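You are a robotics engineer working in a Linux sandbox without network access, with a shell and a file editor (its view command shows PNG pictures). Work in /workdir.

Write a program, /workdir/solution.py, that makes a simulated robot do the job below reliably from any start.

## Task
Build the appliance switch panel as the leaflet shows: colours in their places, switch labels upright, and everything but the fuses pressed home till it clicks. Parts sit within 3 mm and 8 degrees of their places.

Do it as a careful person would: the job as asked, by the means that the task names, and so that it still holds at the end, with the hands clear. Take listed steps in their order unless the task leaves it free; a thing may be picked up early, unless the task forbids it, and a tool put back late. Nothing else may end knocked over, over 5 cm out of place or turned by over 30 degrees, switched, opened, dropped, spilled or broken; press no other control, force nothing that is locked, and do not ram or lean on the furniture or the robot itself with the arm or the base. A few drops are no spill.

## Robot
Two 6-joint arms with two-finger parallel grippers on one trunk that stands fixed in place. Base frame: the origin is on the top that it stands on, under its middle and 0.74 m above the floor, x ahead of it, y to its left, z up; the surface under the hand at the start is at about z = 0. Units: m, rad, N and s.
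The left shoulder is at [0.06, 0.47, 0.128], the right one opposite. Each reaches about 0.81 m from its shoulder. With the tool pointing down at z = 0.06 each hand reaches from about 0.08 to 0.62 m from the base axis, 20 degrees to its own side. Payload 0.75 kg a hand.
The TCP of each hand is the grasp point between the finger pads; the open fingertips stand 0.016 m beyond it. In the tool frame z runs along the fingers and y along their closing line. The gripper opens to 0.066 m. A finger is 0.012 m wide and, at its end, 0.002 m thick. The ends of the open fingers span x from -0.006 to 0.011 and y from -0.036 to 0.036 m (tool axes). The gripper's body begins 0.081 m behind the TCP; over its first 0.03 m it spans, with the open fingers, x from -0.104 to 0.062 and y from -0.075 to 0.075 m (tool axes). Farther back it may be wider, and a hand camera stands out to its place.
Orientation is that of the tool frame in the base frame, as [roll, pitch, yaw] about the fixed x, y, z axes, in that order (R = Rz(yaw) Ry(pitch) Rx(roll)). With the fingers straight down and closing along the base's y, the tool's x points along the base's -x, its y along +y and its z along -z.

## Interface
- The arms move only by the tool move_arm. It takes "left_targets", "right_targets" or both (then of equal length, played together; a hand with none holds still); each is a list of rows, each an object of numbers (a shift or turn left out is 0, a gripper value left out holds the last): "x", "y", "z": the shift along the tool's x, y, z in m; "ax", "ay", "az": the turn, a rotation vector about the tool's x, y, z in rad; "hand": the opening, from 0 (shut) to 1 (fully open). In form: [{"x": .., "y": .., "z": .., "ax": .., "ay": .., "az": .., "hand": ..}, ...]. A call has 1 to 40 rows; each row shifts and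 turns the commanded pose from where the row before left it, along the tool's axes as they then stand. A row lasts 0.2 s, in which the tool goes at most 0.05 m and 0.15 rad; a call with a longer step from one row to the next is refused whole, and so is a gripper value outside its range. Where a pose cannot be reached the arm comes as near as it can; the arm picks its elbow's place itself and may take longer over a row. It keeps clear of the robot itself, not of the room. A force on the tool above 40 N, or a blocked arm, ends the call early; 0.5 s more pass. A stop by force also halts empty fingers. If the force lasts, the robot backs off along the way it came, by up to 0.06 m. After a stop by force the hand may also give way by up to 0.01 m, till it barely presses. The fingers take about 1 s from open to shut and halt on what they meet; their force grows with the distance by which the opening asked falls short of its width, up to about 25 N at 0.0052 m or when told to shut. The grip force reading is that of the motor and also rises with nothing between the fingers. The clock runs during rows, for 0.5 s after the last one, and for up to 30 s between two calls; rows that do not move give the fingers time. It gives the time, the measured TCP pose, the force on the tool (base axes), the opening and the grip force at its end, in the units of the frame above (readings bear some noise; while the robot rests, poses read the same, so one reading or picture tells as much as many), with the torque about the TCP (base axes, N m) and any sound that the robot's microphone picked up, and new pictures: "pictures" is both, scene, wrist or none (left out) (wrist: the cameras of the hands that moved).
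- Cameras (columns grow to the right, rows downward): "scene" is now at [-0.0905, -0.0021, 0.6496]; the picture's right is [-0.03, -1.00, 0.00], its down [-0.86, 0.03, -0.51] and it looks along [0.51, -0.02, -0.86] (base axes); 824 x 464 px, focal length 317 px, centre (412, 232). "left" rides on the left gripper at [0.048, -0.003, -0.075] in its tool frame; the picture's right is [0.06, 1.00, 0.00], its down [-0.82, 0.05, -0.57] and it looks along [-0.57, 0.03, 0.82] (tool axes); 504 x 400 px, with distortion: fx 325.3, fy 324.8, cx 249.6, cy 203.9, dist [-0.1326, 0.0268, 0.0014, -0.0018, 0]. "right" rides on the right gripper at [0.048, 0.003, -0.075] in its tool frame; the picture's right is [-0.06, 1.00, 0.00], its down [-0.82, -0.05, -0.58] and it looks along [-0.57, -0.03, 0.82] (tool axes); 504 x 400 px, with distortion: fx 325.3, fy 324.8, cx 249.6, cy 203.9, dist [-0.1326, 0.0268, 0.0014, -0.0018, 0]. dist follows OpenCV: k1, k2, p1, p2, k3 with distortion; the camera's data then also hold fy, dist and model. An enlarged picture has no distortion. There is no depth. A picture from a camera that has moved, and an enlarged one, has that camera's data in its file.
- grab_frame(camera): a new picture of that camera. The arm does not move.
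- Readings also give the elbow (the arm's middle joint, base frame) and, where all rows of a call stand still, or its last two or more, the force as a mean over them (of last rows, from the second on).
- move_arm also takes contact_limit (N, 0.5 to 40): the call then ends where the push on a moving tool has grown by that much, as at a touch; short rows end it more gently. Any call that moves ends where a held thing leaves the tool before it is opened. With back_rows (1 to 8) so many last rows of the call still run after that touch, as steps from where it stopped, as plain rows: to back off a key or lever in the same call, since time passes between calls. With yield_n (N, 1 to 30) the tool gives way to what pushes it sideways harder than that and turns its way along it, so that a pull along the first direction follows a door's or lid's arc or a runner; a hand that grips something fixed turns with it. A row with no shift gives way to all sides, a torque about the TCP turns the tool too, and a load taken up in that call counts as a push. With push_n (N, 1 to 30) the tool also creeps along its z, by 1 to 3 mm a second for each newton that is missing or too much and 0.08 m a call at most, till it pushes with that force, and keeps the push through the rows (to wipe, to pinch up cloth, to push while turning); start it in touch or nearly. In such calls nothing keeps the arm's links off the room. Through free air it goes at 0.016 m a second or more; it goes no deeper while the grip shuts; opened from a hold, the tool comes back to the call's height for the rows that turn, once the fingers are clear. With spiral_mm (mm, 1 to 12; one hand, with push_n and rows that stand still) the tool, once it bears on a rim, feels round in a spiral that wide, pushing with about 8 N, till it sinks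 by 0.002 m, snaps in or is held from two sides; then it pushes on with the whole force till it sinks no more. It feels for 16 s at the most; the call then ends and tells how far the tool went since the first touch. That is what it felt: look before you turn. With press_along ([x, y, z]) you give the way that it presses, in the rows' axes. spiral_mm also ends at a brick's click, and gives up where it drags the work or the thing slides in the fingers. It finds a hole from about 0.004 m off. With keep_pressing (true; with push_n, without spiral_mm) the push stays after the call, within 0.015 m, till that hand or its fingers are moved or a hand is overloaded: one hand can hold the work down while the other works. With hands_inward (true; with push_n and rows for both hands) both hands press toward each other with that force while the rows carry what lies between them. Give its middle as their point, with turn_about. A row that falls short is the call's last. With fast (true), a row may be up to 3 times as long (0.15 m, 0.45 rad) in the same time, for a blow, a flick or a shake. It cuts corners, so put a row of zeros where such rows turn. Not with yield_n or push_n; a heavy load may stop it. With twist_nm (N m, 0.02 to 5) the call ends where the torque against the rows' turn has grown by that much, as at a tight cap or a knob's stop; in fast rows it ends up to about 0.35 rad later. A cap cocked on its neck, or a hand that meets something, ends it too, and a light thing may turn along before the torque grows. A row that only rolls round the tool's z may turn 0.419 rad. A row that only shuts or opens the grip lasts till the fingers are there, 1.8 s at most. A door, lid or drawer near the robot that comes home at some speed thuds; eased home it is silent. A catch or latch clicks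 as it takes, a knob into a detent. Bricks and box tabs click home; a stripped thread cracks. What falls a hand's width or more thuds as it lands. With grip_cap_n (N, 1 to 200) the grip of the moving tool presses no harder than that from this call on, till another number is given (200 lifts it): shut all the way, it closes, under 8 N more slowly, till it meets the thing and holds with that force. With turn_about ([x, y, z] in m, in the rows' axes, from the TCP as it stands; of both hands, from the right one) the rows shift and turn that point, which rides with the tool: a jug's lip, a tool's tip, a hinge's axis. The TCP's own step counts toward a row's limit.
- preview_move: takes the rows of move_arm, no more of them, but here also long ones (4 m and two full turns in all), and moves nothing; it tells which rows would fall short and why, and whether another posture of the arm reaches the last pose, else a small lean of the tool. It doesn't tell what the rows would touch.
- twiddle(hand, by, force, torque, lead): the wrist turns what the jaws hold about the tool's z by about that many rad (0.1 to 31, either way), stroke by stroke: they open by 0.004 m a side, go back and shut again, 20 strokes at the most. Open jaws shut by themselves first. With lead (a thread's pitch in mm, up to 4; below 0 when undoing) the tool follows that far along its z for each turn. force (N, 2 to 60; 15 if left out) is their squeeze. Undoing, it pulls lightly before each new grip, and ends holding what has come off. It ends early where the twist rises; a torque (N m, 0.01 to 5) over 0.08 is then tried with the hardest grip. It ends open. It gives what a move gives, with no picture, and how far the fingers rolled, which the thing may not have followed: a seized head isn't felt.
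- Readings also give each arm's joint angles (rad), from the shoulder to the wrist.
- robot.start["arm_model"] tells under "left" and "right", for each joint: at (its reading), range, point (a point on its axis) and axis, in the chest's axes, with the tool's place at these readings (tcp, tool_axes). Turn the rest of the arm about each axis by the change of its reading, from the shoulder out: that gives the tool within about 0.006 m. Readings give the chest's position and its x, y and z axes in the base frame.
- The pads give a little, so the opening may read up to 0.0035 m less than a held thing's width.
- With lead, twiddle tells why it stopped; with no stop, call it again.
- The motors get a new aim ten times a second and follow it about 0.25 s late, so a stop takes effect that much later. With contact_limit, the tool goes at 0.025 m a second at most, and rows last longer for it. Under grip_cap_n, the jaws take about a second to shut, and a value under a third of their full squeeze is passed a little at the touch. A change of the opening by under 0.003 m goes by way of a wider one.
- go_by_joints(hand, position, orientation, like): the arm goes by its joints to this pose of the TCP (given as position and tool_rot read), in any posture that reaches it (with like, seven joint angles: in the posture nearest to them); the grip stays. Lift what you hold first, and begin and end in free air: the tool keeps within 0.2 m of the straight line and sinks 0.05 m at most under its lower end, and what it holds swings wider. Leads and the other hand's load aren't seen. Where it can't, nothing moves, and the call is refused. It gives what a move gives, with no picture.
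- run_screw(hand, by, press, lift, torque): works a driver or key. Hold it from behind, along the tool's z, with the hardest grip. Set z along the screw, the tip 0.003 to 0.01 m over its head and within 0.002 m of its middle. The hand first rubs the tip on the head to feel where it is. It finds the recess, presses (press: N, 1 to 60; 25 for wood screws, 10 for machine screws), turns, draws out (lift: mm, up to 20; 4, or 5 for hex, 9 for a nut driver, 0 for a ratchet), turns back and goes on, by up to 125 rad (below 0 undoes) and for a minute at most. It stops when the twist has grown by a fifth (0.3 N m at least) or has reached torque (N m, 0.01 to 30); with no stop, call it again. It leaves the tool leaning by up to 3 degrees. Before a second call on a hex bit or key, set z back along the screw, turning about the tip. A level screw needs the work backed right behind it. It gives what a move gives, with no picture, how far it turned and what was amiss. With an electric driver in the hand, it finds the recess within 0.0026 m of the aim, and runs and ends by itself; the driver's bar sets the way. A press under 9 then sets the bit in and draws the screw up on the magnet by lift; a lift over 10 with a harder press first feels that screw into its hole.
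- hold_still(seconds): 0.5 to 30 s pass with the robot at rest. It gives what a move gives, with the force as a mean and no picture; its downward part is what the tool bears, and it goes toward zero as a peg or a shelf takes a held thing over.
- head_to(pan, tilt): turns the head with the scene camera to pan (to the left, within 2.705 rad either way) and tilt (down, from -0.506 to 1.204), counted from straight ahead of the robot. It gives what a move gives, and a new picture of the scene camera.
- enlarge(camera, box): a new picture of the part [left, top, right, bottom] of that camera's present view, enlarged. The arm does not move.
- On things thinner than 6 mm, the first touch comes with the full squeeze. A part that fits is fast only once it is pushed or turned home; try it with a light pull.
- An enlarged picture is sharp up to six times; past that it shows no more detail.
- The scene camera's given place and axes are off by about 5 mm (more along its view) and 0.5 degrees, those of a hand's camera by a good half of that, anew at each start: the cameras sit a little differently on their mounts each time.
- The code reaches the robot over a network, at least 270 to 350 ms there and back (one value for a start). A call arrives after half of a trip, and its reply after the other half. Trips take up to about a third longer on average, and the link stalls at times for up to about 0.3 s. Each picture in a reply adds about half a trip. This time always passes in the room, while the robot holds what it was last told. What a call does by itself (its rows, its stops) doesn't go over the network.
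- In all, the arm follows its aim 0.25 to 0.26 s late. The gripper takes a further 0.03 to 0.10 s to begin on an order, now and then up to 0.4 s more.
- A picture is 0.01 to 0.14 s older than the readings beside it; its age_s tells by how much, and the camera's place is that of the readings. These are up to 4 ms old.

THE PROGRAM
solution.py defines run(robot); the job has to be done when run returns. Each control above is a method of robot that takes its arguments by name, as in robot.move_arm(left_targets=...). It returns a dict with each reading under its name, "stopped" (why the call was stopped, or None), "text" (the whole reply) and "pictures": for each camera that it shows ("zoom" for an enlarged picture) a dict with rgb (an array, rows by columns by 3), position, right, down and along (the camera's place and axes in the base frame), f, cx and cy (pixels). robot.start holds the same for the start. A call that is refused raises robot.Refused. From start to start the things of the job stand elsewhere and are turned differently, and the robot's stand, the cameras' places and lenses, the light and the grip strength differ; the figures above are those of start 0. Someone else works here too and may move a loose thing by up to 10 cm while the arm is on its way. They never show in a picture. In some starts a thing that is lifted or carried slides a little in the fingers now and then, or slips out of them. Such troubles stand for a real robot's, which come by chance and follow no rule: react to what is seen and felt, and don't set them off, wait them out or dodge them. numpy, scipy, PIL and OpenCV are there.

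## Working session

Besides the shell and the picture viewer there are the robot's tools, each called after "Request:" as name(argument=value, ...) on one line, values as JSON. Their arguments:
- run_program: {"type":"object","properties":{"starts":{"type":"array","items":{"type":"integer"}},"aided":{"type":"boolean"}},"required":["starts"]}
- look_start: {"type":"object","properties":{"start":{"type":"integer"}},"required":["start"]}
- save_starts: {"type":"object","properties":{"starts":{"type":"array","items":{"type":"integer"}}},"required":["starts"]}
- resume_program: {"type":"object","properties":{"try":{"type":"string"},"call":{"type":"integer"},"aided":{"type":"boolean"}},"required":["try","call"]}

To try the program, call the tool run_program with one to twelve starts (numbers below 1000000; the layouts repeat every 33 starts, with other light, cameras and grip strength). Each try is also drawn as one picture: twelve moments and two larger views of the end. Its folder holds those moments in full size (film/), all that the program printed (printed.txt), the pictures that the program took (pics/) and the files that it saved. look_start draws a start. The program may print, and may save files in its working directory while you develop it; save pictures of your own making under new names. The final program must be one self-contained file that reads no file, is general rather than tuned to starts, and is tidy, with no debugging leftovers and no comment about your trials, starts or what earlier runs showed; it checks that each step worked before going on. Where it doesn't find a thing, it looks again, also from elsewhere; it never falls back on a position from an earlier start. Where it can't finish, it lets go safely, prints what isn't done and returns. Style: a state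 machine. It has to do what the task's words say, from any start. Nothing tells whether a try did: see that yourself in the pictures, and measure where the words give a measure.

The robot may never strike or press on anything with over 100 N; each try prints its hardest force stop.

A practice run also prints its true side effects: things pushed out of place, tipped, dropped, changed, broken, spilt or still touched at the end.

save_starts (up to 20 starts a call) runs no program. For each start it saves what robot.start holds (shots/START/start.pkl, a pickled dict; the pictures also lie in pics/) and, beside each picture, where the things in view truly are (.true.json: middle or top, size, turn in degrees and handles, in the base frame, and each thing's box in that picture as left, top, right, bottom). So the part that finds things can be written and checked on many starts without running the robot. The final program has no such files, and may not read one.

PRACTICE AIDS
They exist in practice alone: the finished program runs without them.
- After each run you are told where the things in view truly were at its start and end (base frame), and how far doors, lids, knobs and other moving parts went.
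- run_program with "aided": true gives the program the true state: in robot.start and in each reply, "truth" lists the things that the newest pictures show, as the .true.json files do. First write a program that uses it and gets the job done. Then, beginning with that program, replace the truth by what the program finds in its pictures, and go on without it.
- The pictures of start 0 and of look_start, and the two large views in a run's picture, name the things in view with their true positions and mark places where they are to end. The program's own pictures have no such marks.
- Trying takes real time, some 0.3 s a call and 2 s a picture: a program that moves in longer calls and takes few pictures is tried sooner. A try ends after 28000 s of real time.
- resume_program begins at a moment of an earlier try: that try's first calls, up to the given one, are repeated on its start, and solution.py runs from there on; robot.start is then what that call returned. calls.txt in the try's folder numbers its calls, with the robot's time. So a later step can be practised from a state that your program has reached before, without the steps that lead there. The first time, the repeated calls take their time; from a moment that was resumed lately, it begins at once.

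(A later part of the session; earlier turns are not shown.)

```bash
cd /workdir; cat src/h_station.py; cat dev/hooks.py dev/build.py dev/none.py dev/ed.py
```

```text
# ---------------------------------------------------------------- looking and moving about

CLEAR = 0.155
ARM_NOISE = np.linalg.inv(belief(0.6 * MM, 0.15 * DEG))
LENS_NOISE = np.linalg.inv(belief(0.2 * MM, 0.15 * DEG))
JOINT_LOW = np.array([-2.9, -1.6, 0.56, -1.3, 0.25, -2.85])
JOINT_HIGH = np.array([2.9, 1.15, 2.9, 1.3, 2.05, 2.85])


def joints_for(arm, tool):
    """The joints for a tool frame, if they keep well within their ranges."""
    joints = solve_joints(arm.shoulder, tool)
    return joints if joints is not None and ((joints > JOINT_LOW) & (joints < JOINT_HIGH)).all() else None


def viewpoint(arm, target, yaw, tilt, distance, angle=25 * DEG):
    """The tool frame that shows the target from that far, at this angle off the fingers' direction."""
    rot = tool_rot(yaw, tilt)
    return pose(target - rot @ (arm.mount[:3, 3] + distance * np.array([-math.sin(angle), 0, math.cos(angle)])), rot)


def raised(arm, tool, height):
    """The tool frame lifted to this height, and drawn toward the shoulder where the arm is too short for that."""
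    out = shifted(tool, EZ * max(height - tool[2, 3], 0))
    inward = unit((arm.shoulder - tool[:3, 3]) * (1, 1, 0))
    while norm(out[:3, 3] - HAND * out[:3, 2] - arm.shoulder) > 0.597:
        out = shifted(out, 3 * MM * inward)
    return out


def ascent(arm, tool, berth):
    """The stops on the way up from a tool frame; higher up, the tool keeps this berth from the arm's own turret."""
    out = (tool[:3, 3] - arm.shoulder) * (1, 1, 0)
    if norm(out) < berth:
        low = raised(arm, tool, 0.062)
        wide = raised(arm, shifted(low, unit(out) * berth - out), 0.09)
        return [tool, low, wide, raised(arm, wide, CLEAR)]
    rise, top = raised(arm, tool, min(tool[2, 3] + 0.05, CLEAR)), raised(arm, tool, CLEAR)
    return [tool, rise, top] if norm((top - rise)[:2, 3]) > 5 * MM else [tool, top]


def pixel_reach(view, frame, trust):
    """How far in the picture a frame this well known may lie from where it is expected."""
    spread = np.linalg.inv(trust)[:3, :3]
    side = view.frame[:3, :2]
    return 3 * math.sqrt(np.trace(side.T @ spread @ side) / 2) * view.focal[0] / norm(frame[:3, 3] - view.eye)


def clearance(points, things, limit=30 * MM):
    """How far each point, in an array of any shape, lies from the table and the things."""
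    flat = points.reshape(-1, 3)
    out = np.minimum(flat[:, 2] + 5 * MM, limit)
    for shape, frame in things:
        radius = np.linalg.norm(np.vstack(shape.corners), axis=1).max() + limit
        near = np.flatnonzero((np.abs(flat[:, 0] - frame[0, 3]) < radius) & (np.abs(flat[:, 1] - frame[1, 3]) < radius))
        out[near] = np.minimum(out[near], shape.distance(carry(inverse(frame), flat[near]), limit))
    return out.reshape(points.shape[:-1])


def hand_room(tools, opening, things, lifts=(0,)):
    """For each tool frame, lifted by each of the lifts, the least clearance of the fingers and of the body."""
    tools = np.array(tools).reshape(-1, 4, 4)
    rooms = []
    for points in hand_points(opening):
        placed = points @ tools[:, :3, :3].transpose(0, 2, 1) + tools[:, None, :3, 3]
        rooms.append(np.min([clearance(placed + EZ * lift, things).min(1) for lift in lifts], axis=0))
    return rooms


def spot_shape(view, shape, starts, height):
    """Looks for a fixed thing that stands level at this height, near any of the starts."""
    tried = sorted((slide(view, shape, start, (), 24) for start in starts), key=lambda t: -t[0])
    fits = []
    for _, frame in tried[:6]:
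        x, y, z = view.on_level(view.project(frame[:3, 3]), height)[0]
        fits.append(search([view], shape, flat_pose(x, y, z, heading(frame)), belief((0.02, 0.02, 0.003), (0.004, 0.01, 0.1)),
                           8, rolls=np.arange(-3, 4, 3) * DEG, keep=1))
    return max(fits, key=lambda fit: fit.share)


class Station:
    """Both arms, the cameras, the panel as far as it is built and what lies round it."""

    def __init__(self, robot):
        self.link = Link(robot)
        self.calibration = Calibration()
        self.arms = [Arm(self.link, self.calibration, side) for side in SIDES]
        self.panel = housing_shape()
        self.fixtures, self.parts, self.clutter, self.ghosts = {}, [], [], []
        self.overview = None

    def housing(self):
        return self.calibration.housing()

    def fixed_things(self):
        return [(self.panel, self.housing()), *MAST, *self.arms[0].foot(), *self.arms[1].foot()]

    def obstacles(self, without=None):
        return (self.fixed_things() + list(self.fixtures.values()) + self.clutter
                + [(part.kind.shape, part.frame) for part in self.parts if part is not without])

    # moving

    def route(self, arm, goal, pace=0.04, berth=0.0):
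        """Up, across and down to the goal."""
        stops = ascent(arm, arm.tool(), berth) + ascent(arm, goal, berth)[::-1]
        frames = []
        for start, end in zip(stops, stops[1:]):
            if norm(gap(start, end)) > 1 * MM:
                frames += arm.glide(start, end, pace, around=min(start[2, 3], end[2, 3]) > CLEAR - 1 * MM)
        return frames or [goal]

    def travel(self, arm, goal, pace=0.04, berth=0.0, **options):
        for other in self.arms:
            if other is not arm:
                self.park(other)
        arm.rebase()
        return arm.follow(self.route(arm, goal, pace, berth), **options)

    def park(self, arm):
        yaw = math.copysign(35 * DEG, arm.shoulder[1])
        spot = pose(arm.shoulder + np.array([0.27 * math.cos(yaw), 0.27 * math.sin(yaw), 0.09]), tool_rot(yaw))
        for _ in range(3):
            arm.rebase()
            if norm(gap(arm.tool(), spot)[:3]) > 0.04:
                arm.follow(self.route(arm, spot, 0.05))

    # calibrating

    def scene_view(self, picture):
        return View(picture, self.calibration.scene(camera_frame(picture)))

    def zoom(self, box):
        return self.link.call("enlarge", camera="scene", box=[float(edge) for edge in box])["pictures"]["zoom"]

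    def find_housing(self, tilt):
        """Finds the housing with the scene camera, and learns from it how that camera sits."""
        cal = self.calibration
        self.overview = self.link.call("head_to", pan=0.0, tilt=tilt)["pictures"]["scene"]
        view = self.scene_view(self.overview)
        starts = [flat_pose(x, y, DECK * MM, yaw * DEG) for x in (0.2, 0.28, 0.36, 0.44)
                  for y in np.arange(-0.24, 0.25, 0.08) for yaw in (-5, 0, 5)]
        rough = spot_shape(view, self.panel, starts, DECK * MM)
        if rough.share < 0.5:
            return False
        cal.state[36:38] = rough.frame[:2, 3]
        middle = view.project(rough.frame[:3, 3])[0]
        picture = self.zoom(np.r_[middle - view.size / 7, middle + view.size / 7])
        view, given = self.scene_view(picture), camera_frame(picture)
        frame, slopes, trust = cal.expect(
            lambda state: view.frame @ inverse(cal.scene(given, state)) @ cal.housing(state), LENS_NOISE)
        fit = search([view], self.panel, rough.frame, trust, 16)
        if fit.share > 0.6:
            cal.learn(frame, slopes, fit, LENS_NOISE)
        return fit.share > 0.6

    def find_fixtures(self):
        """Finds the leaflet and the fuse rack, which the hands must keep clear of."""
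        view, (x, y, _) = self.scene_view(self.overview), self.housing()[:3, 3]
        for name, shape, xs, ys, yaws in (
                ("leaflet", leaflet_shape(), (0.15, 0.25, 0.35, 0.45), np.arange(-0.3, 0.31, 0.1), (-6, -3, 0, 3, 6)),
                ("fuse rack", fuse_rack_shape(), (0.02, 0.1, 0.18), (-0.3, -0.23), (0,))):
            fit = spot_shape(view, shape, [flat_pose(x + a, y + b, 0, c * DEG) for a, b, c in product(xs, ys, yaws)], 0.0)
            if fit.share > 0.5:
                self.fixtures[name] = (shape, flat_pose(*fit.frame[:2, 3], 0, heading(fit.frame)))

    def see_fingers(self, arm, view):
        """Learns from the fingertips in a view how the camera sits on the hand."""
        cal = self.calibration
        frame, slopes, trust = cal.expect(lambda state: view.frame @ inverse(cal.mount(arm, state)), LENS_NOISE)
        reach, shape = pixel_reach(view, frame, trust), finger_shape(arm.opening())
        fit = search([view], shape, frame, trust, max(reach, 6), depths=np.arange(-14, 15, 2) * MM if reach > 12 else (0,))
        if fit.share > 0.6:
            cal.learn(frame, slopes, fit, LENS_NOISE)
        return fit.share > 0.6

    def see_panel(self, arm, view, hiding=()):
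        """Finds the panel in a hand's view and learns from it; returns its frame as the arm now reckons, or None."""
        cal, joints = self.calibration, arm.joints()
        frame, slopes, trust = cal.expect(lambda state: view.frame @ inverse(
            cal.tool(arm, joints, state) @ cal.mount(arm, state)) @ cal.housing(state), ARM_NOISE)
        reach = pixel_reach(view, frame, trust)
        blockers, wide = [(*thing, 1 * MM) for thing in (arm.jaws(), *hiding)], reach > 16
        fit = search([view], self.panel, frame, trust / 4, max(reach, 8), blockers, keep=3 if wide else 1,
                     rolls=np.arange(-4, 5, 2) * DEG if wide else (0,), depths=(-12 * MM, 0, 12 * MM) if wide else (0,))
        if fit.share < 0.55:
            return None
        seen = inverse(view.frame) @ fit.frame
        cal.learn(frame, slopes, fit, ARM_NOISE)
        view.frame = arm.tool() @ cal.mount(arm)
        return view.frame @ seen

    def calibrate(self, arm):
        """Shows the hand's camera its fingers and the housing; tells whether it saw enough of both."""
        sign = -math.copysign(1, arm.shoulder[1])
        bare = pose(arm.shoulder + (0.27, 0, 0.02), tool_rot(0, -10 * DEG))
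        fingers = sum(self.see_fingers(arm, self.travel(arm, bare, hand=opening, still=4, picture=True))
                      for opening in (0.055, 0.036, 0.016))
        panels = 0
        for yaw, tilt, distance in ((60, 10, 0.24), (90, 25, 0.19), (135, 10, 0.2), (90, -5, 0.2), (20, 5, 0.2),
                                    (-20, -5, 0.2), (60, 30, 0.2), (90, 10, 0.17)):
            goal = raised(arm, viewpoint(arm, self.housing()[:3, 3], sign * yaw * DEG, tilt * DEG, distance), 0.11)
            if hand_room(goal, OPEN, self.obstacles())[1][0] > 25 * MM:
                panels += self.see_panel(arm, self.travel(arm, goal, hand=OPEN, still=1, picture=True)) is not None
        return fingers >= 2 and panels >= 3

    # surveying

    def bench_view(self):
        """The bench as the scene camera shows it, put together from enlarged pieces."""
        plain = self.scene_view(self.overview)
        width, height = plain.size
        rows = plain.project([(BENCH[1, 0], 0, 0.04), (BENCH[0, 0] + 0.02, 0, 0)])[:, 1]
        tall = min(max(np.ptp(rows) / 2, height / 3 + 1), height / 2)
        wide, zoom = tall * width / height, height / tall
        top = np.clip(rows.mean() - tall, 0, height - 2 * tall)
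        whole = dict(self.overview, f=self.overview["f"] * zoom, cx=self.overview["cx"] * zoom,
                     cy=(self.overview["cy"] - top) * zoom, rgb=np.zeros((2 * height, round(width * zoom), 3), np.uint8))
        for upper, left in product((top, top + tall), np.linspace(0, width - wide, 3)):
            piece = self.zoom((left, upper, left + wide, upper + tall))
            scale = whole["f"] / piece["f"]
            place = [(scale, 0, whole["cx"] - 0.5 - scale * (piece["cx"] - 0.5)),
                     (0, scale, whole["cy"] - 0.5 - scale * (piece["cy"] - 0.5))]
            size = whole["rgb"].shape[1::-1]
            covered = cv2.warpAffine(np.ones((height, width), np.uint8), np.array(place), size, flags=cv2.INTER_NEAREST)
            pasted = cv2.warpAffine(np.ascontiguousarray(piece["rgb"]), np.array(place), size, borderMode=cv2.BORDER_REPLICATE)
            whole["rgb"][covered > 0] = pasted[covered > 0]
        return self.scene_view(whole)

    def finder(self, view, hiding):
        finder = Finder(view, list(self.fixtures.values()), self.fixed_things() + hiding)
        for ghost in self.ghosts:
            finder.claim(ghost)
        return finder

    def forget(self, part):
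        """Drops a part that isn't where it seemed to be, and passes over that spot for a while."""
        self.parts.remove(part)
        self.ghosts.append(part)

    def survey(self, wanted):
        """Looks over the bench with both arms out of the way."""
        for arm in self.arms:
            self.park(arm)
        finder = self.finder(self.bench_view(), self.arms[0].limbs() + self.arms[1].limbs())
        self.parts = finder.find(self.parts, wanted)
        racked = [part.middle() for part in self.parts if part.kind in YOKES and part.middle()[2] > RACK_TOP * MM]
        if racked and "yoke rack" not in self.fixtures:
            self.fixtures["yoke rack"] = (yoke_rack_shape(), flat_pose(*np.mean(racked, axis=0)[:2]))
            finder.free &= ~finder.view.outline([self.fixtures["yoke rack"]], 3)
        self.clutter = finder.clutter()

    def hand_survey(self, arm, view, spot, wanted):
        """Looks over the bench round a spot with a hand's camera."""
        finder = self.finder(view, [arm.jaws()])
        far = [part for part in self.parts if norm(part.middle() - spot) > 0.1]
        finder.free &= view.outline([(block_shape(220, 0, 45), pose(spot))])
        for part in far:
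            finder.claim(part)
        near = [part for part in self.parts if part not in far]
        self.parts = far + finder.find(near, wanted - Counter((part.kind, part.colour) for part in far))
# ---- dev hooks
import pickle, time, os, json, traceback
np.set_printoptions(linewidth=200,suppress=True,precision=1)
U=np.array([1e3,1e3,1e3,1/DEG,1/DEG,1/DEG])
class _Dev: n=0; log=[]; fits=[]; depth=0; out=None; shapes={}; events=[]; job=None; infit=False; state=''
def say(*a):
    if _Dev.out is None: _Dev.out=open('log.txt','w',buffering=1)
    print(f'[{_Dev.n}]',*a,file=_Dev.out)
_call=Link.call
def _hcall(self,control,**kw):
    r=_call(self,control,**kw); _Dev.n+=1
    d={k:v for k,v in r.items() if k not in('pictures','text','truth')}; d['pics']={c:{k:v for k,v in p.items() if k!='rgb'} for c,p in (r.get('pictures') or {}).items()}
    for c,p in (r.get('pictures') or {}).items():
        p['name']=f'{_Dev.n:04d}_{c}'
        if c!='zoom': cv2.imwrite('p'+p['name']+'.jpg',np.ascontiguousarray(p['rgb'])[:,:,::-1],[cv2.IMWRITE_JPEG_QUALITY,97,cv2.IMWRITE_JPEG_SAMPLING_FACTOR,cv2.IMWRITE_JPEG_SAMPLING_FACTOR_444])
    d['call']=control; d['kw']=kw; d['n']=_Dev.n; _Dev.log.append(d)
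    known=('time','left_','right_','chest','head','left joints allow','right joints allow','truth','scene','left:','right:','zoom','stops so far','taken','every row')
    extra=[l for l in r['text'].split('\n') if l.strip() and not l.startswith(known)]
    if extra and control!='enlarge': say('   !!',' | '.join(extra)[:260])
    return r
Link.call=_hcall
_vinit=View.__init__
def _hview(self,picture,frame):
    _vinit(self,picture,frame); self.name=picture.get('name','start'); self.meta={k:v for k,v in picture.items() if k!='rgb'}
View.__init__=_hview
_bv=Station.bench_view
def _hbv(self):
    v=_bv(self); v.name=f'{_Dev.n:04d}_bench'; cv2.imwrite('p'+v.name+'.jpg',v.rgb[:,:,::-1],[cv2.IMWRITE_JPEG_QUALITY,95,cv2.IMWRITE_JPEG_SAMPLING_FACTOR,cv2.IMWRITE_JPEG_SAMPLING_FACTOR_444])
    _Dev.events.append(dict(n=_Dev.n,what='bench',view=(v.name,v.meta,v.frame),cal=self.calibration.state.copy(),joints=[a.joints() for a in self.arms],fixtures={k:f for k,(s,f) in self.fixtures.items()},
        known=[(p.kind.name,p.colour,p.frame) for p in self.parts],built=[str(s) for s in _Dev.job.built])); return v
Station.bench_view=_hbv
def _sh(s):
    key=(len(s.rows),len(s.solids),float(np.abs(s.rows).sum()),float(np.abs(np.vstack(s.corners)).sum()) if s.corners else 0)
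    if key not in _Dev.shapes: _Dev.shapes[key]=('SHAPE',{k:(list(v) if isinstance(v,list) else v) for k,v in s.__dict__.items()})
    return _Dev.shapes[key]
def _flat(o):
    if isinstance(o,Shape): return _sh(o)
    if isinstance(o,(list,tuple)): return type(o)(_flat(x) for x in o)
    if isinstance(o,dict): return {k:_flat(v) for k,v in o.items()}
    return o
_last=[None]
def _wrapfit(fn,name):
    def w(views,shape,*a,**k):
        _Dev.depth+=1
        try: f=fn(views,shape,*a,**k)
        finally: _Dev.depth-=1
        if _Dev.depth==0 and not(name=='refine' and _Dev.infit):
            _last[0]=f; _Dev.fits.append(dict(n=_Dev.n,fn=name,views=[(v.name,v.meta,v.frame) for v in views],shape=_sh(shape),a=_flat(a),k=_flat(k),frame=f.frame,share=f.share,count=f.count))
        return f
    return w
search=_wrapfit(search,'search')
_ff=Finder.fit
def _hff(self,kind,colour,starts,*a,**k):
    _Dev.infit=True; p=_ff(self,kind,colour,starts,*a,**k); _Dev.infit=False; v=self.view
    if 'bench' not in v.name:
        if len(starts)==1 or p.score>GOOD: say('  fit',kind.name,p.colour,'%.2f'%p.score,gap(starts[0],p.frame)*U)
        _Dev.fits.append(dict(n=_Dev.n,fn='fit',views=[(v.name,v.meta,v.frame)],shape=_sh(kind.shape),a=(),k=dict(blockers=_flat(self.blockers[8:9])),frame=p.frame,share=p.score,count=0))
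    return p
Finder.fit=_hff
def _state(name):
    fn=getattr(Job,name)
    def w(self):
        _Dev.job=self; _Dev.state=name; t=time.process_time()
        try: nxt=fn(self)
        except Exception: say('## EXC',traceback.format_exc()); raise
        m=self.move; x=''
        if name=='plan' and nxt==self.approach:
            T=m.frame@m.grip.tool; G=m.goal@m.grip.tool
            x='== %s %s -> %s | %s tilt %.0f yaw %.0f>%.0f open %.0f cost %.1f at %s'%(m.part.colour,m.part.kind.name,m.step or 'bench %s'%m.goal[:2,3],m.arm.side,math.asin(np.clip(T[:3,2]@turn(EZ*tool_heading(T))[:,0],-1,1))/DEG,tool_heading(T)/DEG,tool_heading(G)/DEG,m.opening*1e3,m.cost,(m.frame[:3,3]*1e3).round())+' elb %.2f %.2f'%(solve_joints(m.arm.shoulder,T)[2],solve_joints(m.arm.shoulder,G)[2])
        if name in('survey','search'):
            x='%d parts, missing %s, clutter %s'%(len(self.station.parts),[(k.name,c) for k,c in self.missing()],[(f[:2,3]*1e3).round().tolist() for s,f in self.station.clutter])
        if name=='calibrate': x=str(self.station.calibration.state[36:48]*np.r_[U,U])+str({k:(f[:2,3]*1e3).round() for k,(s,f) in self.station.fixtures.items()})
        if name=='audit' and nxt!=self.survey: x='## %s unclicked %d jarred %s'%(m.step,self.due()-self.link.catches(),self.jarred)
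        if name=='audit' and self.doubts: x+=' doubts %d'%self.doubts
        if name=='grasp': x='opening %.1f'%(m.arm.opening()*1e3)+(' held %s'%(gap(inverse(m.grip.tool),self.held)*U) if nxt!=self.withdraw else '')
        if name=='inspect' and _last[0]: x='share %.2f %s'%(_last[0].share,gap(np.eye(4),inverse(self.home())@_last[0].frame)*U)
        say(name,'>',getattr(nxt,'__name__',None),x,'(%.0fs)'%(time.process_time()-t) if time.process_time()-t>5 else ''); return nxt
    w.__name__=name; setattr(Job,name,w)
for _n in [n for n,f in vars(Job).items() if callable(f) and f.__code__.co_argcount==1 and n not in('run','pending','wanted','missing','stage','__init__','home','offset','snapped','clicked','due','clear_off','ledge','remedies')]: _state(_n)
refine=_wrapfit(refine,'refine')
_sheld=Job.see_held
_lh=Job.learn_held
def _hlh(self,view,held):
    n=len(_Dev.fits); _lh(self,view,held); say('  learn',' '.join('%.2f'%f['share'] for f in _Dev.fits[n:]),gap(held,self.held)*U,len(self.likeness.rows))
Job.learn_held=_hlh
def _hheld(self,view,**k):
    h=self.held; n=len(_Dev.fits); r=_sheld(self,view,**k); d=gap(h,self.held)*U; self._hs=' '.join('%.2f'%f['share'] for f in _Dev.fits[n:])
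    if k or not r or norm(d)>1e-6: say('  held',r,self._hs,d)
    return r
Job.see_held=_hheld
_meas=Job.measure
def _hmeas(self,view):
    f=_meas(self,view)
    if f: say('  rel',self._hs,'| %.2f'%_last[0].share,self.offset()*U,'F',np.array(self.move.arm.read('contact_force')).round())
    return f
Job.measure=_hmeas
_creep=Arm.creep
def _hcreep(self,point,shift,twist=0.,rub=0.,**k):
    a=self.tip(); v=_creep(self,point,shift,twist,rub,**k); J=_Dev.job
    say('  creep',np.asarray(shift)*1e3,'rub %.1f'%(rub*1e3) if rub else '','>',(self.tip()-a)*1e3,*(('rel',(J.offset()*U)[[0,1,2,5]]) if _Dev.state=='insert' else ()),'F',np.array(self.read('contact_force')).round()); return v
Arm.creep=_hcreep
_ph=Job.push_home
def _hph(self,spot,catches,most,rate):
    a=_Dev.n; owed=catches-self.link.catches(); h0=Counter(self.link.heard); res=_ph(self,spot,catches,most,rate); arm=self.move.arm; s=arm.side; L=[d for d in _Dev.log[a-1:] if s+'_position' in d]; out=[]
    r=unit((spot-arm.shoulder)*(1,1,0)); A=np.array([r,np.cross(EZ,r),EZ])
    for d in L:
        T=pose(d[s+'_position'],Rotation.from_euler('xyz',d[s+'_tool_rot']).as_matrix()); q=solve_joints(arm.shoulder,T,arm.joints()[5],stretch=True); T=arm.calibration.tool(arm,q)
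        h=A@(carry(T,TIP)-carry(press_frame(spot,T[:3,:3]),TIP))*1e3; F=A@d.get(s+'_mean force',d[s+'_contact_force']); out.append('%.1f,%.1f,%.1f/%.0f,%.0f%s'%(*h,F[0],F[2],'*'+d['heard'].replace(', ','+') if d.get('heard') else ''))
    d=self.link.heard-h0; say('  ramp',' '.join(out))
    say('  ## push',self.move.step.kind.name,self.move.step.y,s[0],'tilt %.0f'%(math.acos(-T[2,2])/DEG),'elb %.2f'%q[2],'owed',owed,'steps',len(L)-2,'S%dP%d'%(d['snap'],d['pop']),'push %.1f'%res); return res
_so=Arm.spring_off
def _hso(self):
    a=self.tip(); q=self.joints(); r=unit((a-self.shoulder)*(1,1,0)); A=np.array([r,np.cross(EZ,r),EZ]); F=np.array(self.read('mean force')); h=self.link.reading.get('heard') or ''
    d=(self.aim_joints()-q-self.sag)*1e3; tau=jacobian(self.shoulder,q).T@np.r_[F,self.read('moment')]; _so(self)
    say('  ## off wind',d[:5],'tau',(tau[3:5]*10),'F',A@F,'went',A@(self.tip()-a)*1e3,'hold:'+h if h else '',self.link.reading.get('heard') or '')
Arm.spring_off=_hso
Job.push_home=_hph
def dump():
    pickle.dump(_Dev.log,open('log.pkl','wb')); pickle.dump(_Dev.fits,open('fits.pkl','wb')); pickle.dump(_Dev.events,open('events.pkl','wb'))
def guarded(fn):
    def run(robot):
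        try: fn(robot)
        except Exception: say(traceback.format_exc()); print(traceback.format_exc()[-600:])
        finally: dump()
    return run
import sys,glob
parts=[open(f).read().rstrip('\n')+'\n\n\n' for f in sorted(glob.glob('/workdir/src/*.py'))]
if len(sys.argv)>1: parts+=[open('/workdir/dev/hooks.py').read()]+[open(f).read() for f in sys.argv[1:]]+['\nrun=guarded(run)\n']
src=''.join(parts).rstrip('\n')+'\n'; compile(src,'solution.py','exec'); open('/workdir/solution.py','w').write(src); print(len(src.split('\n')),'lines')

def sub(path,old,new,count=1):
    s=open(path).read(); assert old in s,(path,old[:60]); open(path,'w').write(s.replace(old,new,count))
def between(path,a,b,new):
    s=open(path).read(); i=s.index(a); j=s.index(b,i); open(path,'w').write(s[:i]+new+s[j:])
C,D,K,F,G,S,P,J,H=['/workdir/'+p for p in ('src/c_vision.py','src/d_parts.py','src/e_kinds.py','src/f_finder.py','src/g_robot.py','src/h_station.py','src/i_plan.py','src/j_job.py','dev/hooks.py')]
```

```bash
cd /workdir; cat src/g_robot.py; cat dev/vt.py | head -90; cat dev/aj.py; cat dev/fr.py; cat dev/mock.py
```

```text
# ---------------------------------------------------------------- the robot

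SIDES = ("left", "right")
OPEN = 0.066
TIP = np.array([3.7, 0.0, 16.0]) * MM
STIFFNESS = np.array([170.0, 230.0, 430.0, 90.0, 135.0, 30.0])


def rod(start, end, width):
    """A drum of this width in mm round a line, as a shape and its frame."""
    way = unit(end - start)
    rot = turn(unit(np.cross(EZ, way)) * math.acos(np.clip(way[2], -1, 1)))
    return block_shape(width, -width / 2, norm(end - start) / MM + width / 2), pose(start, rot)


FOOT, COLUMN = block_shape(226, 0, 8), block_shape(152, 0, 200)
MAST = [(block_shape(104, 0, 45), np.eye(4)), (block_shape(76, 0, 95), np.eye(4)),
        rod(np.array([-0.002, 0, 0.1]), np.array([-0.09, 0, 0.5]), 40)]


def camera_frame(picture):
    u, _, vt = np.linalg.svd(np.column_stack([picture["right"], picture["down"], picture["along"]]))
    return pose(picture["position"], u @ vt)


def weight_torques(shoulder, joints):
    """Roughly what the arm's own weight asks of each joint."""
    tool, points, axes = links(shoulder, joints)
    torques = np.zeros(6)
    for mass, at, count in ((0.8, points[1:3].mean(0), 2), (0.6, points[2:4].mean(0), 3), (0.2, points[4], 3),
                            (0.9, points[4] + 0.08 * tool[:3, 2], 6)):
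        torques[:count] += (np.cross(at - points, -9.81 * mass * EZ) * axes).sum(1)[:count]
    return torques


def tool_heading(frame):
    """The yaw of tool_rot that closes the fingers along the same line."""
    return math.atan2(-frame[0, 1], frame[1, 1])


class Link:
    """The robot's controls with the newest readings, and a count of the sounds heard."""

    def __init__(self, robot):
        self.robot, self.reading, self.heard = robot, robot.start, Counter()

    def call(self, control, **arguments):
        reply = getattr(self.robot, control)(**arguments)
        if "left_position" in reply:
            self.reading = reply
        for sound in ("snap", "pop", "thud"):
            self.heard[sound] += str(reply.get("heard")).count(sound)
        return reply

    def attempt(self, control, **arguments):
        """A call that may be refused, which gives None."""
        try:
            return self.call(control, **arguments)
        except self.robot.Refused:
            return None

    def catches(self):
        """How many catches hold: each snaps as it takes and pops as it lets go."""
        return self.heard["snap"] - self.heard["pop"]


class Calibration:
    """A Kalman filter for what the readings leave out: joint offsets and flex, camera mounts, the housing's place."""

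    ARMS = {"left": 0, "right": 18}
    HOUSING, SCENE = slice(36, 42), slice(42, 48)

    def __init__(self):
        arm = np.r_[np.full(6, 0.03), np.array([0.1, 1, 6, 6, 6, 0.1]) * MM, np.full(3, 5 * MM), np.full(3, 0.4 * DEG)]
        housing = (0.3, 0.3, 0.7 * MM, 0.02 * DEG, 0.02 * DEG, 3 * DEG)
        self.state = np.zeros(48)
        self.spread = np.diag(np.r_[arm, arm, housing, np.full(3, 6 * MM), np.full(3, 0.5 * DEG)] ** 2)
        self.state[38] = DECK * MM

    def bend(self, arm, joints, state=None):
        """How far the joints truly stand from these readings."""
        own = (self.state if state is None else state)[self.ARMS[arm.side]:]
        return own[:6] + own[6:12] * weight_torques(arm.shoulder, joints)

    def tool(self, arm, joints, state=None):
        return links(arm.shoulder, joints + self.bend(arm, joints, state))[0]

    def mount(self, arm, state=None):
        return nudged(arm.mount, (self.state if state is None else state)[self.ARMS[arm.side]:][12:18])

    def housing(self, state=None):
        return nudged(np.eye(4), (self.state if state is None else state)[self.HOUSING])

    def scene(self, given, state=None):
        return given @ nudged(np.eye(4), (self.state if state is None else state)[self.SCENE])

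    def expect(self, predict, floor):
        """The frame that predict makes of the state, its slopes by the state, and its information matrix."""
        frame = predict(self.state)
        slopes = np.column_stack([gap(frame, predict(self.state + step)) for step in np.eye(48) * 1e-5]) / 1e-5
        return frame, slopes, np.linalg.inv(slopes @ self.spread @ slopes.T + floor)

    def learn(self, frame, slopes, fit, floor):
        """Takes in a fit of the frame that was expected; returns how surprising it was."""
        noise = np.linalg.inv(fit.told + belief(0.1, 1.0)) + floor
        miss = gap(frame, fit.frame)
        weight = np.linalg.inv(slopes @ self.spread @ slopes.T + noise)
        surprise = float(miss @ weight @ miss)
        weight = np.linalg.inv(slopes @ self.spread @ slopes.T + noise * max(1.0, surprise / 15))
        gain = self.spread @ slopes.T @ weight
        self.state = self.state + gain @ miss
        self.spread = self.spread - gain @ slopes @ self.spread
        return surprise


class Friction:
    """Learns how far each joint trails its aim: an offset, and a dead band to either side of it."""

    def __init__(self):
        self.offset = np.zeros(6)
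        self.band = np.array([3.5, 17.0, 9.0, 3.5, 3.5, 4.5]) * MM
        self.spread = np.array([np.diag([4 * MM, 0.3 * band]) ** 2 for band in self.band])

    def lag(self, load, way):
        sag = np.array([0, -4 + 3.5 * load[1], 7, 0, 1.5, 0]) * MM
        return sag + self.offset - way * self.band

    def learn(self, miss, way, travel):
        for j in range(6):
            self.spread[j] += np.diag([0.7 * MM + min(0.03 * travel, 4 * MM), 0.03 * self.band[j]]) ** 2
            if way[j]:
                slopes = np.array([1.0, -way[j]])
                gain = self.spread[j] @ slopes / (slopes @ self.spread[j] @ slopes + (1.2 * MM) ** 2)
                self.offset[j] += gain[0] * miss[j]
                self.band[j] = max(self.band[j] + gain[1] * miss[j], 1 * MM)
                self.spread[j] -= np.outer(gain, slopes @ self.spread[j])


class Arm:
    """One arm, moved by true tool frames: it allows for the calibration and for the joints' friction."""

    def __init__(self, link, calibration, side):
        self.link, self.calibration, self.side = link, calibration, side
        self.shoulder = np.array(link.reading["arm_model"][side]["point"][1]) + link.reading["chest position"]
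        self.mount = inverse(self.read_frame()) @ camera_frame(link.reading["pictures"][side])
        self.friction = Friction()
        self.aim, self.sag = self.read_frame(), np.zeros(6)
        self.exact = self.short = False

    def read(self, name):
        return self.link.reading[self.side + "_" + name]

    def read_frame(self):
        return pose(self.read("position"), Rotation.from_euler("xyz", self.read("tool_rot")).as_matrix())

    def joints(self):
        roll = self.read("joint angles")[6] * (-1 if self.side == "left" else 1)
        return solve_joints(self.shoulder, self.read_frame(), roll, stretch=True)

    def tool(self):
        return self.calibration.tool(self, self.joints())

    def opening(self):
        return self.read("grip_width")

    def tip(self):
        return carry(self.tool(), TIP)

    def support(self):
        """The upward force on the tool, as a mean where the last call gave one."""
        return self.link.reading.get(self.side + "_mean force", self.read("contact_force"))[2]

    def readings_for(self, tool, roll=0.0):
        joints = solve_joints(self.shoulder, tool, roll, stretch=True)
        return joints - self.calibration.bend(self, joints - self.calibration.bend(self, joints))

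    def glide(self, start, end, pace, around=False):
        """Frames that ease from start to end: straight, or round the shoulder with the wrist's roll kept in range."""
        ends = [start, end]
        offsets = [frame[:3, 3] - self.shoulder for frame in ends]
        polar = np.array([(math.atan2(y, x), math.hypot(x, y), z) for x, y, z in offsets])
        yaws = [bearing + wrap(tool_heading(frame) - bearing) for frame, bearing in zip(ends, polar[:, 0])]
        if not around:
            yaws[1] = yaws[0] + wrap(yaws[1] - yaws[0])
        rests = [turn(-EZ * yaw) @ frame[:3, :3] for frame, yaw in zip(ends, yaws)]
        swing = turn_vector(rests[1] @ rests[0].T)
        length = norm(offsets[1] - offsets[0]) * (1.3 if around else 1.0)
        count = math.ceil(1.7 * max(length / pace, (abs(yaws[1] - yaws[0]) + norm(swing)) / 0.14)) + 1
        frames = []
        for share in np.arange(1, count + 1) / count:
            share -= 0.7 * math.sin(2 * math.pi * share) / (2 * math.pi)
            bearing, radius, height = polar[0] + share * (polar[1] - polar[0])
            offset = np.array([radius * math.cos(bearing), radius * math.sin(bearing), height]) if around else (
                offsets[0] + share * (offsets[1] - offsets[0]))
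            rot = turn(EZ * (yaws[0] + share * (yaws[1] - yaws[0]))) @ turn(swing * share) @ rests[0]
            frames.append(pose(self.shoulder + offset, rot))
        return frames

    def go(self, tool, pace=0.03, **options):
        return self.follow(self.glide(self.tool(), tool, pace), **options)

    def follow(self, frames, **options):
        path = [self.joints()]
        for frame in frames:
            path.append(self.readings_for(frame, path[-1][5]))
        return self.steer(path[1:], **options)

    def steer(self, path, free=True, **options):
        """Moves through joint readings; only in free air does the miss at the end tell about friction."""
        before = anchor = self.joints()
        lag = before - self.aim_joints()
        way, aims = np.zeros(6), []
        for k, joints in enumerate(path):
            ahead = path[min(k + 1, len(path) - 1)] - anchor
            moving = np.abs(ahead) > 1 * MM
            way, anchor = np.where(moving, np.sign(ahead), way), np.where(moving, joints, anchor)
            aim = joints - np.where(way, self.friction.lag(weight_torques(self.shoulder, joints), way), lag)
            aims.append(links(self.shoulder, aim)[0])
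        view = self.send(aims, **options)
        if free and self.exact:
            self.friction.learn(self.joints() - path[-1], way, norm(path[-1] - before))
        return view

    def creep(self, point, shift, twist=0.0, rub=0.0, **options):
        """Shifts a point a little: up or down by the whole arm, sideways by the wrist, which has the least friction.

        With rub, the point goes round a spiral of that radius on its way."""
        joints = self.joints()
        slopes = jacobian(self.shoulder, joints + self.calibration.bend(self, joints), point)
        ways = np.column_stack([np.linalg.solve(slopes, np.eye(6)[2]), np.eye(6)[:, 3:]])
        step = ways @ np.linalg.solve(slopes[[0, 1, 2, 5]] @ ways, np.r_[shift, twist])
        count = math.ceil(norm(shift) / (3 * MM)) + 1
        path = [joints + step * share for share in np.arange(1, count + 1) / count]
        for angle in np.arange(1, 25) * math.pi / 4 if rub else ():
            radius = rub * abs(math.sin(angle / 6)) ** 0.5
            circle = radius * np.array([math.cos(angle), math.sin(angle), 9 * math.sin(0.7 * angle)])
            path.append(joints + step + np.r_[0, 0, 0, np.linalg.solve(slopes[[0, 1, 5], 3:], circle)])
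        return self.steer(path, **options)

    def give(self, point):
        """How far the point yields to a push from below, in m/N."""
        return float(jacobian(self.shoulder, self.joints(), point)[2] ** 2 @ (1 / STIFFNESS))

    def settle(self, **options):
        """Takes the strain off the joints, so that they stay where they are."""
        joints = self.joints()
        aim = joints - self.friction.lag(weight_torques(self.shoulder, joints), 0)
        return self.send([links(self.shoulder, aim)[0]], **options)

    def relax(self, seconds):
        """Lets the joints creep in free air till no friction strains them, and notes how far they then sag."""
        self.settle(still=2)
        if seconds:
            self.link.call("hold_still", seconds=seconds)
        self.sag = self.aim_joints() - self.joints()

    def rebase(self):
        """After a stop the commanded pose is uncertain; going by the joints, in free air, makes it known again."""
        if not self.exact:
            aim = shifted(self.read_frame(), EZ * 5 * MM)
            reply = self.link.attempt("go_by_joints", hand=self.side, position=aim[:3, 3].tolist(),
                                      orientation=Rotation.from_matrix(aim[:3, :3]).as_euler("xyz").tolist(),
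                                      like=list(self.read("joint angles")))
            if reply:
                self.exact = not reply["stopped"]
                self.aim = aim if self.exact else self.read_frame()

    def aim_joints(self):
        return solve_joints(self.shoulder, self.aim, self.joints()[5], stretch=True)

    def sprung(self, joints, force):
        """The aim that lies as far beyond these joints as it takes for this force at the fingertips."""
        slopes = jacobian(self.shoulder, joints, carry(self.aim, TIP))[:3]
        return links(self.shoulder, joints + slopes.T @ force / STIFFNESS)[0]

    def wound(self, force):
        """The aim at which the fingertips push with this much more force."""
        return self.sprung(self.aim_joints(), force)

    def bearing(self, joints, force):
        """The aim at which the fingertips of the relaxed arm, held at these joints, push with just this force."""
        return self.sprung(joints + self.sag, force)

    def spring_off(self):
        """Takes the fingertips off what they press in one quick stroke of the shoulder, so that no other joint drags it."""
        aim = self.aim_joints()
        aim[1] = self.joints()[1] + self.sag[1] - 0.055
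        self.send([links(self.shoulder, aim)[0]], still=1)

    def rows(self, aims, shift, angle):
        """Rows that lead through these aims in steps no longer than shift and angle, and the last aim."""
        rows, now = [], self.aim
        for aim in aims:
            step = gap(now, aim)
            count = math.ceil(max(norm(step[:3]) / shift, norm(step[3:]) / angle, 1e-9))
            for _ in range(count):
                local = np.kron(np.eye(2), now[:3, :3].T) @ step / count
                rows.append(dict(zip(("x", "y", "z", "ax", "ay", "az"), map(float, local))))
                now = nudged(now, step / count)
        return rows, now

    def can_follow(self, frames):
        """Asks the robot whether it would keep clear of itself on the way through these frames."""
        stride = math.ceil(len(frames) / 30)
        aims = [links(self.shoulder, self.readings_for(frame))[0] for frame in frames[::-stride][::-1]]
        reply = self.link.call("preview_move", **{self.side + "_targets": self.rows(aims, 1.0, 3.0)[0]})
        return "robot's body" not in reply["text"]

    def send(self, aims, hand=None, still=0, picture=False, **options):
        """Plays these aims as rows, one after the other."""
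        rows, self.aim = self.rows(aims, 0.049, 0.148)
        if hand is not None:
            rows = rows or [{}]
            rows[0]["hand"] = float(np.clip(hand / OPEN, 0, 1))
        rows += [{}] * still
        while rows:
            batch, rows = rows[:40], rows[40:]
            pictures = "wrist" if picture and not rows else "none"
            reply = self.link.call("move_arm", **{self.side + "_targets": batch}, pictures=pictures, **options)
            self.short = bool(reply["stopped"]) or any("out of reach" in key for key in reply)
            if self.short:
                self.aim, self.exact = self.read_frame(), False
                break
        if picture and self.side not in reply["pictures"]:
            reply = self.link.call("grab_frame", camera=self.side)
        return self.view(reply["pictures"][self.side]) if picture else None

    def view(self, picture):
        return View(picture, self.tool() @ self.calibration.mount(self))

    def jaws(self):
        """The fingers as something that hides edges."""
        return jaw_shape(self.opening()), self.tool()

    def foot(self):
        at = pose(self.shoulder * (1, 1, 0))
        return [(FOOT, at), (COLUMN, at)]

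    def limbs(self):
        tool, points, _ = links(self.shoulder, self.joints())
        return [rod(points[1], points[2], 90), rod(points[2], points[4], 70), rod(points[4], tool[:3, 3], 150)]


import json,glob,pickle,sys
from PIL import Image
for f in sorted(glob.glob('/workdir/src/*.py')): exec(open(f).read())
def loadpic(run,n):
    d=glob.glob(f'/workdir/runs/{run}*')[0]
    f=glob.glob(f'{d}/pics/{n:03d}_*.png')[0]
    p=json.load(open(f[:-4]+'.json')); p['rgb']=np.array(Image.open(f).convert('RGB')); return p
def camframe(p):
    R=np.column_stack([p['right'],p['down'],p['along']]); u,_,vt=np.linalg.svd(R); return pose(p['position'],u@vt)
def loadview(run,n):
    p=loadpic(run,n); return View(p,camframe(p))
def overlay(view,items,k=2,crop=False,text=''):
    im=cv2.resize(view.rgb,None,fx=k,fy=k,interpolation=cv2.INTER_CUBIC)
    im=(255*(im/255.)**0.75).astype(np.uint8); allp=[]
    for it in items:
        shape,frame=it[:2]; bl=it[2] if len(it)>2 else ()
        t=Trace(view,shape,frame,bl)
        if not len(t.rows): continue
        off,cl=t.measure(1.5); allp.append(t.pixels)
        for p,o,c in zip(t.pixels,off,cl):
            q=(p+.5)*k-.5
            cv2.circle(im,tuple(np.round(q*16).astype(int)),12,(0,255,255) if c>.4 and abs(o)<1 else (255,0,255),-1,cv2.LINE_AA,4)
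    if crop and allp:
        P=np.vstack(allp)*k; a=np.maximum(P.min(0)-25,0).astype(int); b=(P.max(0)+25).astype(int); im=im[a[1]:b[1],a[0]:b[0]].copy()
    cv2.putText(im,text,(3,14),0,.45,(255,255,0),1,cv2.LINE_AA)
    return im
def sheet(ims,out='/workdir/dev/m.png',W=1800):
    x=y=h=0; pos=[]
    for im in ims:
        if x+im.shape[1]>W: x=0;y+=h;h=0
        pos.append((x,y)); x+=im.shape[1]; h=max(h,im.shape[0])
    S=np.zeros((y+h,max(p[0]+i.shape[1] for p,i in zip(pos,ims)),3),np.uint8)
    for (x,y),im in zip(pos,ims): S[y:y+im.shape[0],x:x+im.shape[1]]=im
    Image.fromarray(S).save(out)
def fitdims(mk,D,keys,views,frames,trust=None,reaches=(4,3,2,2,1.5,1.5,1.5),sig=2.0,blockers=None):
    D=dict(D); D0=dict(D); frames=list(frames); nk=len(keys)
    trust=belief(.02,10*DEG) if trust is None else trust
    for reach in reaches:
        s=mk(D); ss=[mk({**D,k:D[k]+1e-4}) for k in keys]
        n=nk+6*len(views); H=np.zeros((n,n)); g=np.zeros(n); rs=[]
        for i,(V,F) in enumerate(zip(views,frames)):
            bl=blockers[i] if blockers else ()
            t=Trace(V,s,F,bl); off,cl=t.measure(reach); J=np.zeros((len(off),n))
            J[:,nk+6*i:nk+6*i+6]=t.slopes(F[:3,3])
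            for j,s2 in enumerate(ss):
                t2=Trace(V,s2,F,bl)
                if len(t2.rows)==len(t.rows): J[:,j]=((t2.pixels-t.pixels)*t.across).sum(1)/1e-4
            w=t.weight*cl/(1+(off/(.5*reach))**2)**1.5
            H+=(J.T*w)@J; g+=(J.T*w)@off; H[nk+6*i:nk+6*i+6,nk+6*i:nk+6*i+6]+=trust
            rs.append(np.sqrt((w*off**2).sum()/w.sum()))
        H[:nk,:nk]+=np.eye(nk)/sig**2; g[:nk]+=np.array([D0[k]-D[k] for k in keys])/sig**2
        x=np.linalg.solve(H,g)
        for j,k in enumerate(keys): D[k]+=x[j]
        frames=[nudged(F,x[nk+6*i:nk+6*i+6]) for i,F in enumerate(frames)]
    sd=np.sqrt(np.diag(np.linalg.inv(H)))
    print('  '.join(f'{k}={D[k]:.2f}({sd[j]:.2f})' for j,k in enumerate(keys)),' rms',np.round(rs,2))
    return D,frames
SH={'left':np.array([.06,.47,.128]),'right':np.array([.06,-.47,.128])}
def loadlog(run): return pickle.load(open(glob.glob(f'/workdir/runs/{run}*/log.pkl')[0],'rb'))
def rpose(d,a): return pose(d[a+'_position'],Rotation.from_euler('xyz',d[a+'_tool_rot']).as_matrix())
def rjoints(d,a): return np.array(d[a+'_joint angles'])[[0,1,3,4,5,6]]*([-1,1,1,-1,1,-1] if a=='left' else 1)
np.set_printoptions(linewidth=200,suppress=True,precision=3)
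def runpics(run):
    "pairs of (log entry, camera name, View) in order"
    d=glob.glob(f'/workdir/runs/{run}*')[0]; L=loadlog(run)
    fs=sorted(glob.glob(d+'/pics/*.png'),key=lambda f:int(f.split('/')[-1].split('_')[0])); out=[]; i=0
    groups={}
    for f in fs: groups.setdefault(int(f.split('/')[-1].split('_')[0]),[]).append(f)
    ents=[e for e in L if e['pics']]; last=None; k=0; keys=sorted(groups)
    for e in L:
        if 'left_position' in e: last=e
        if e['pics']:
            for f in groups[keys[k]]:
                cam=f.split('_')[-1][:-4]; out.append((e,last,cam,f))
            k+=1
    return out
def fview(f,e,cam):
    p=dict(e['pics'][cam]); p['rgb']=np.array(Image.open(f).convert('RGB')); return View(p,camframe(p))
def scat(x,y,c=None,title='',w=300,h=260):
    x=np.array(x,float);y=np.array(y,float); im=np.full((h,w,3),255,np.uint8)
    if len(x)==0: return im
    x0,x1,y0,y1=x.min(),x.max()+1e-9,y.min(),y.max()+1e-9
    tp=lambda a,b:(int(10+(a-x0)/(x1-x0)*(w-20)),int(h-22-(b-y0)/(y1-y0)*(h-44)))
    cv2.line(im,tp(x0,0),tp(x1,0),(190,190,190)); cv2.line(im,tp(0,y0),tp(0,y1),(190,190,190))
    for i in range(len(x)): cv2.circle(im,tp(x[i],y[i]),2,(0,0,0) if c is None else [(0,0,255),(255,0,0),(0,160,0),(200,140,0)][int(c[i])],-1)
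    cv2.putText(im,f'{title} y {y0:.3g}..{y1:.3g}',(3,12),0,.42,(0,0,0)); cv2.putText(im,f'x {x0:.3g}..{x1:.3g}',(3,h-4),0,.42,(0,0,0)); cv2.rectangle(im,(0,0),(w-1,h-1),(0,0,0))
    return im
def grav(sh,q):
    T,P,A=links(sh,q); tau=np.zeros(6)
    for m,c,first in((.8,(P[1]+P[2])/2,1),(.6,(P[2]+P[3])/2,2),(.2,P[4],2),(.9,P[4]+.08*T[:3,2],5)):
exec(open('/workdir/dev/vt.py').read())
import re
np.set_printoptions(linewidth=200,suppress=True,precision=2,sign=' ',floatmode='fixed')
KINDS=YOKES+COVERS+[SWITCH,BARREL,FUSE,CAP]
for run in sys.argv[1:]:
    F=loadfits(run); log=open(rundir(run)+'/log.txt').read()
    ns=set()
    for m in re.finditer(r'\[(\d+)\] plan > approach.*?\n((?:.*\n)*?)\[(\d+)\] approach >',log): ns|=set(range(int(m[1])+1,int(m[3])+1))
    for f in F:
        if f['fn']=='fit' and f['n'] in ns:
            kind=next(k for k in KINDS if k.shape.rows.shape==f['shape'].rows.shape and np.allclose(k.shape.rows,f['shape'].rows))
            v=fitview(f); fit=refine([v],kind.shape,f['frame'],belief(.1*MM,.1*DEG),None,fitblockers(f),(1.5,))
            print(run[-2:],f['n'],kind.name.replace(' ','_'),'%.2f %.2f'%(f['share'],fit.share),fit.count)
exec(open('/workdir/dev/vt.py').read())
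import time,multiprocessing as mp
cv2.setNumThreads(1)
class FakeArm:
    def __init__(s,sy,q): s.shoulder=np.array([.06,.47*sy,.128]); s.q=q
    def joints(s): return s.q
    foot=Arm.foot; limbs=Arm.limbs
def setup(run,k=0):
    e=pickle.load(open(f'/workdir/runs/{run}/events.pkl','rb'))[k]; name,meta,frame=e['view']
    v=View(dict(meta,rgb=np.array(Image.open(f'/workdir/runs/{run}/p{name}.jpg'))),frame)
    S=Station.__new__(Station); S.calibration=Calibration(); S.calibration.state=e['cal']; S.arms=[FakeArm(1,e['joints'][0]),FakeArm(-1,e['joints'][1])]
    shapes={'leaflet':leaflet_shape,'fuse rack':fuse_rack_shape,'yoke rack':yoke_rack_shape}
    S.fixtures={k:(shapes[k](),f) for k,f in e['fixtures'].items()}; steps=sum(leaflet_stages(),[]); built=[s for s in steps if str(s) in e['built']]
    S.panel=panel_shape(built); S.parts=[]; S.clutter=[]
    return S,v,Counter((s.kind,s.colour) for s in steps if s not in built)
def one(run):
    S,v,wanted=setup(run); t=time.process_time(); F=S.finder(v,S.arms[0].limbs()+S.arms[1].limbs()); parts=F.find([],wanted); have=Counter((p.kind,p.colour) for p in parts)
    H=S.housing()[:2,3]
    return '%s H%s %.0fs miss %s extra %s weak %s left %s'%(run,(H*1e3).round().astype(int),time.process_time()-t,[c+' '+k.name for (k,c) in (wanted-have).elements()],[str(c)+' '+k.name for (k,c) in (have-wanted).elements()],
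      ['%s %s %.2f %s'%(p.colour,p.kind.name,p.score,(p.middle()[:2]*1e3).round().astype(int)) for p in parts if p.score<.7],
      ['%d%s%s'%(a,n[0],(v.on_level(px.mean(0),.02)[0][:2]*1e3).round().astype(int)) for a,n,px in F.blobs() if a<12000][:5] if wanted-have else '')
if __name__=='__main__' and sys.argv[0].endswith('fr.py'):
    runs=[p.split('/')[3] for a in sys.argv[1:] for p in sorted(glob.glob(f'/workdir/runs/{a}*/events.pkl'))]
    for r in mp.Pool().imap(one,runs): print(r)
# kinematic stand-in for the robot, to catch slips in code paths offline
import os,sys,pickle,copy
os.chdir('/tmp'); exec(open('/workdir/solution.py').read())
class Mock:
    class Refused(Exception): pass
    def __init__(s,k):
        s.start=pickle.load(open(f'/workdir/shots/{k}/start.pkl','rb')); s.r=dict(s.start); s.n=0; s.say=[]
        s.T={a:pose(s.r[a+'_position'],Rotation.from_euler('xyz',s.r[a+'_tool_rot']).as_matrix()) for a in SIDES}
    def reply(s,pics=()):
        r=dict(s.r,text='',stopped=None,pictures={c:dict(s.start['pictures'][c if c!='zoom' else 'scene']) for c in pics}); s.n+=1
        if s.say: r['heard']=s.say.pop(0)
        for a,T in s.T.items(): r[a+'_position']=T[:3,3].tolist(); r[a+'_tool_rot']=Rotation.from_matrix(T[:3,:3]).as_euler('xyz').tolist()
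        return r
    def move_arm(s,left_targets=None,right_targets=None,pictures='none',**k):
        m=[]
        for a,rows in (('left',left_targets),('right',right_targets)):
            for w in rows or ():
                s.T[a]=s.T[a]@pose([w.get(c,0) for c in 'xyz'],turn([w.get('a'+c,0) for c in 'xyz']))
                if 'hand' in w: s.r[a+'_grip_width']=max(w['hand']*.066,s.width)
            if rows: m.append(a)
        return s.reply(m if pictures=='wrist' else ())
    width=0.0
    def go_by_joints(s,hand,position,orientation,like): s.T[hand]=pose(position,Rotation.from_euler('xyz',orientation).as_matrix()); return s.reply()
    def hold_still(s,**k): return s.reply()
    def preview_move(s,**k): return dict(text='')
    def grab_frame(s,camera): return s.reply([camera])
    def enlarge(s,camera,box): return s.reply(['zoom'])
    def head_to(s,**k): return s.reply(['scene'])
if __name__=='__main__':
    for upto in (2,6,10,12,20):
        J=Job(Mock(0)); _Dev.job=J; S=J.station; S.calibration.state[36:38]=(.33,-.05)
        J.built=sum(J.stages,[])[:upto]; S.panel=panel_shape(J.built); J.link.heard['snap']=sum(s.kind is not FUSE for s in J.built)-1
        J.move=J.planner.revisit(J.built[-1],J.built); st=J.audit; names=[]
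        while st!=J.survey:
            if st.__name__ in('loosen','press'): names.append(st.__name__[0]+':'+J.move.step.kind.name.split()[-1][:3]+'%d/%d'%(J.move.step.x,J.move.step.y))
            st=st()
        print(upto,J.doubts,' '.join(names))
```

```bash
cd /workdir; python3 dev/build.py dev/none.py; python3 -c "import solution; print('ok')"; ls runs | tail -15; df -h /workdir | tail -1
```

```text
2480 lines
ok
031_start52
032_start35
033_start35
034_start66
034_start69
034_start70
034_start71
034_start72
034_start73
034_start76
034_start77
034_start79
034_start81
034_start82
034_start84
/dev/vda        252G  9.6G   72G  12% /
```

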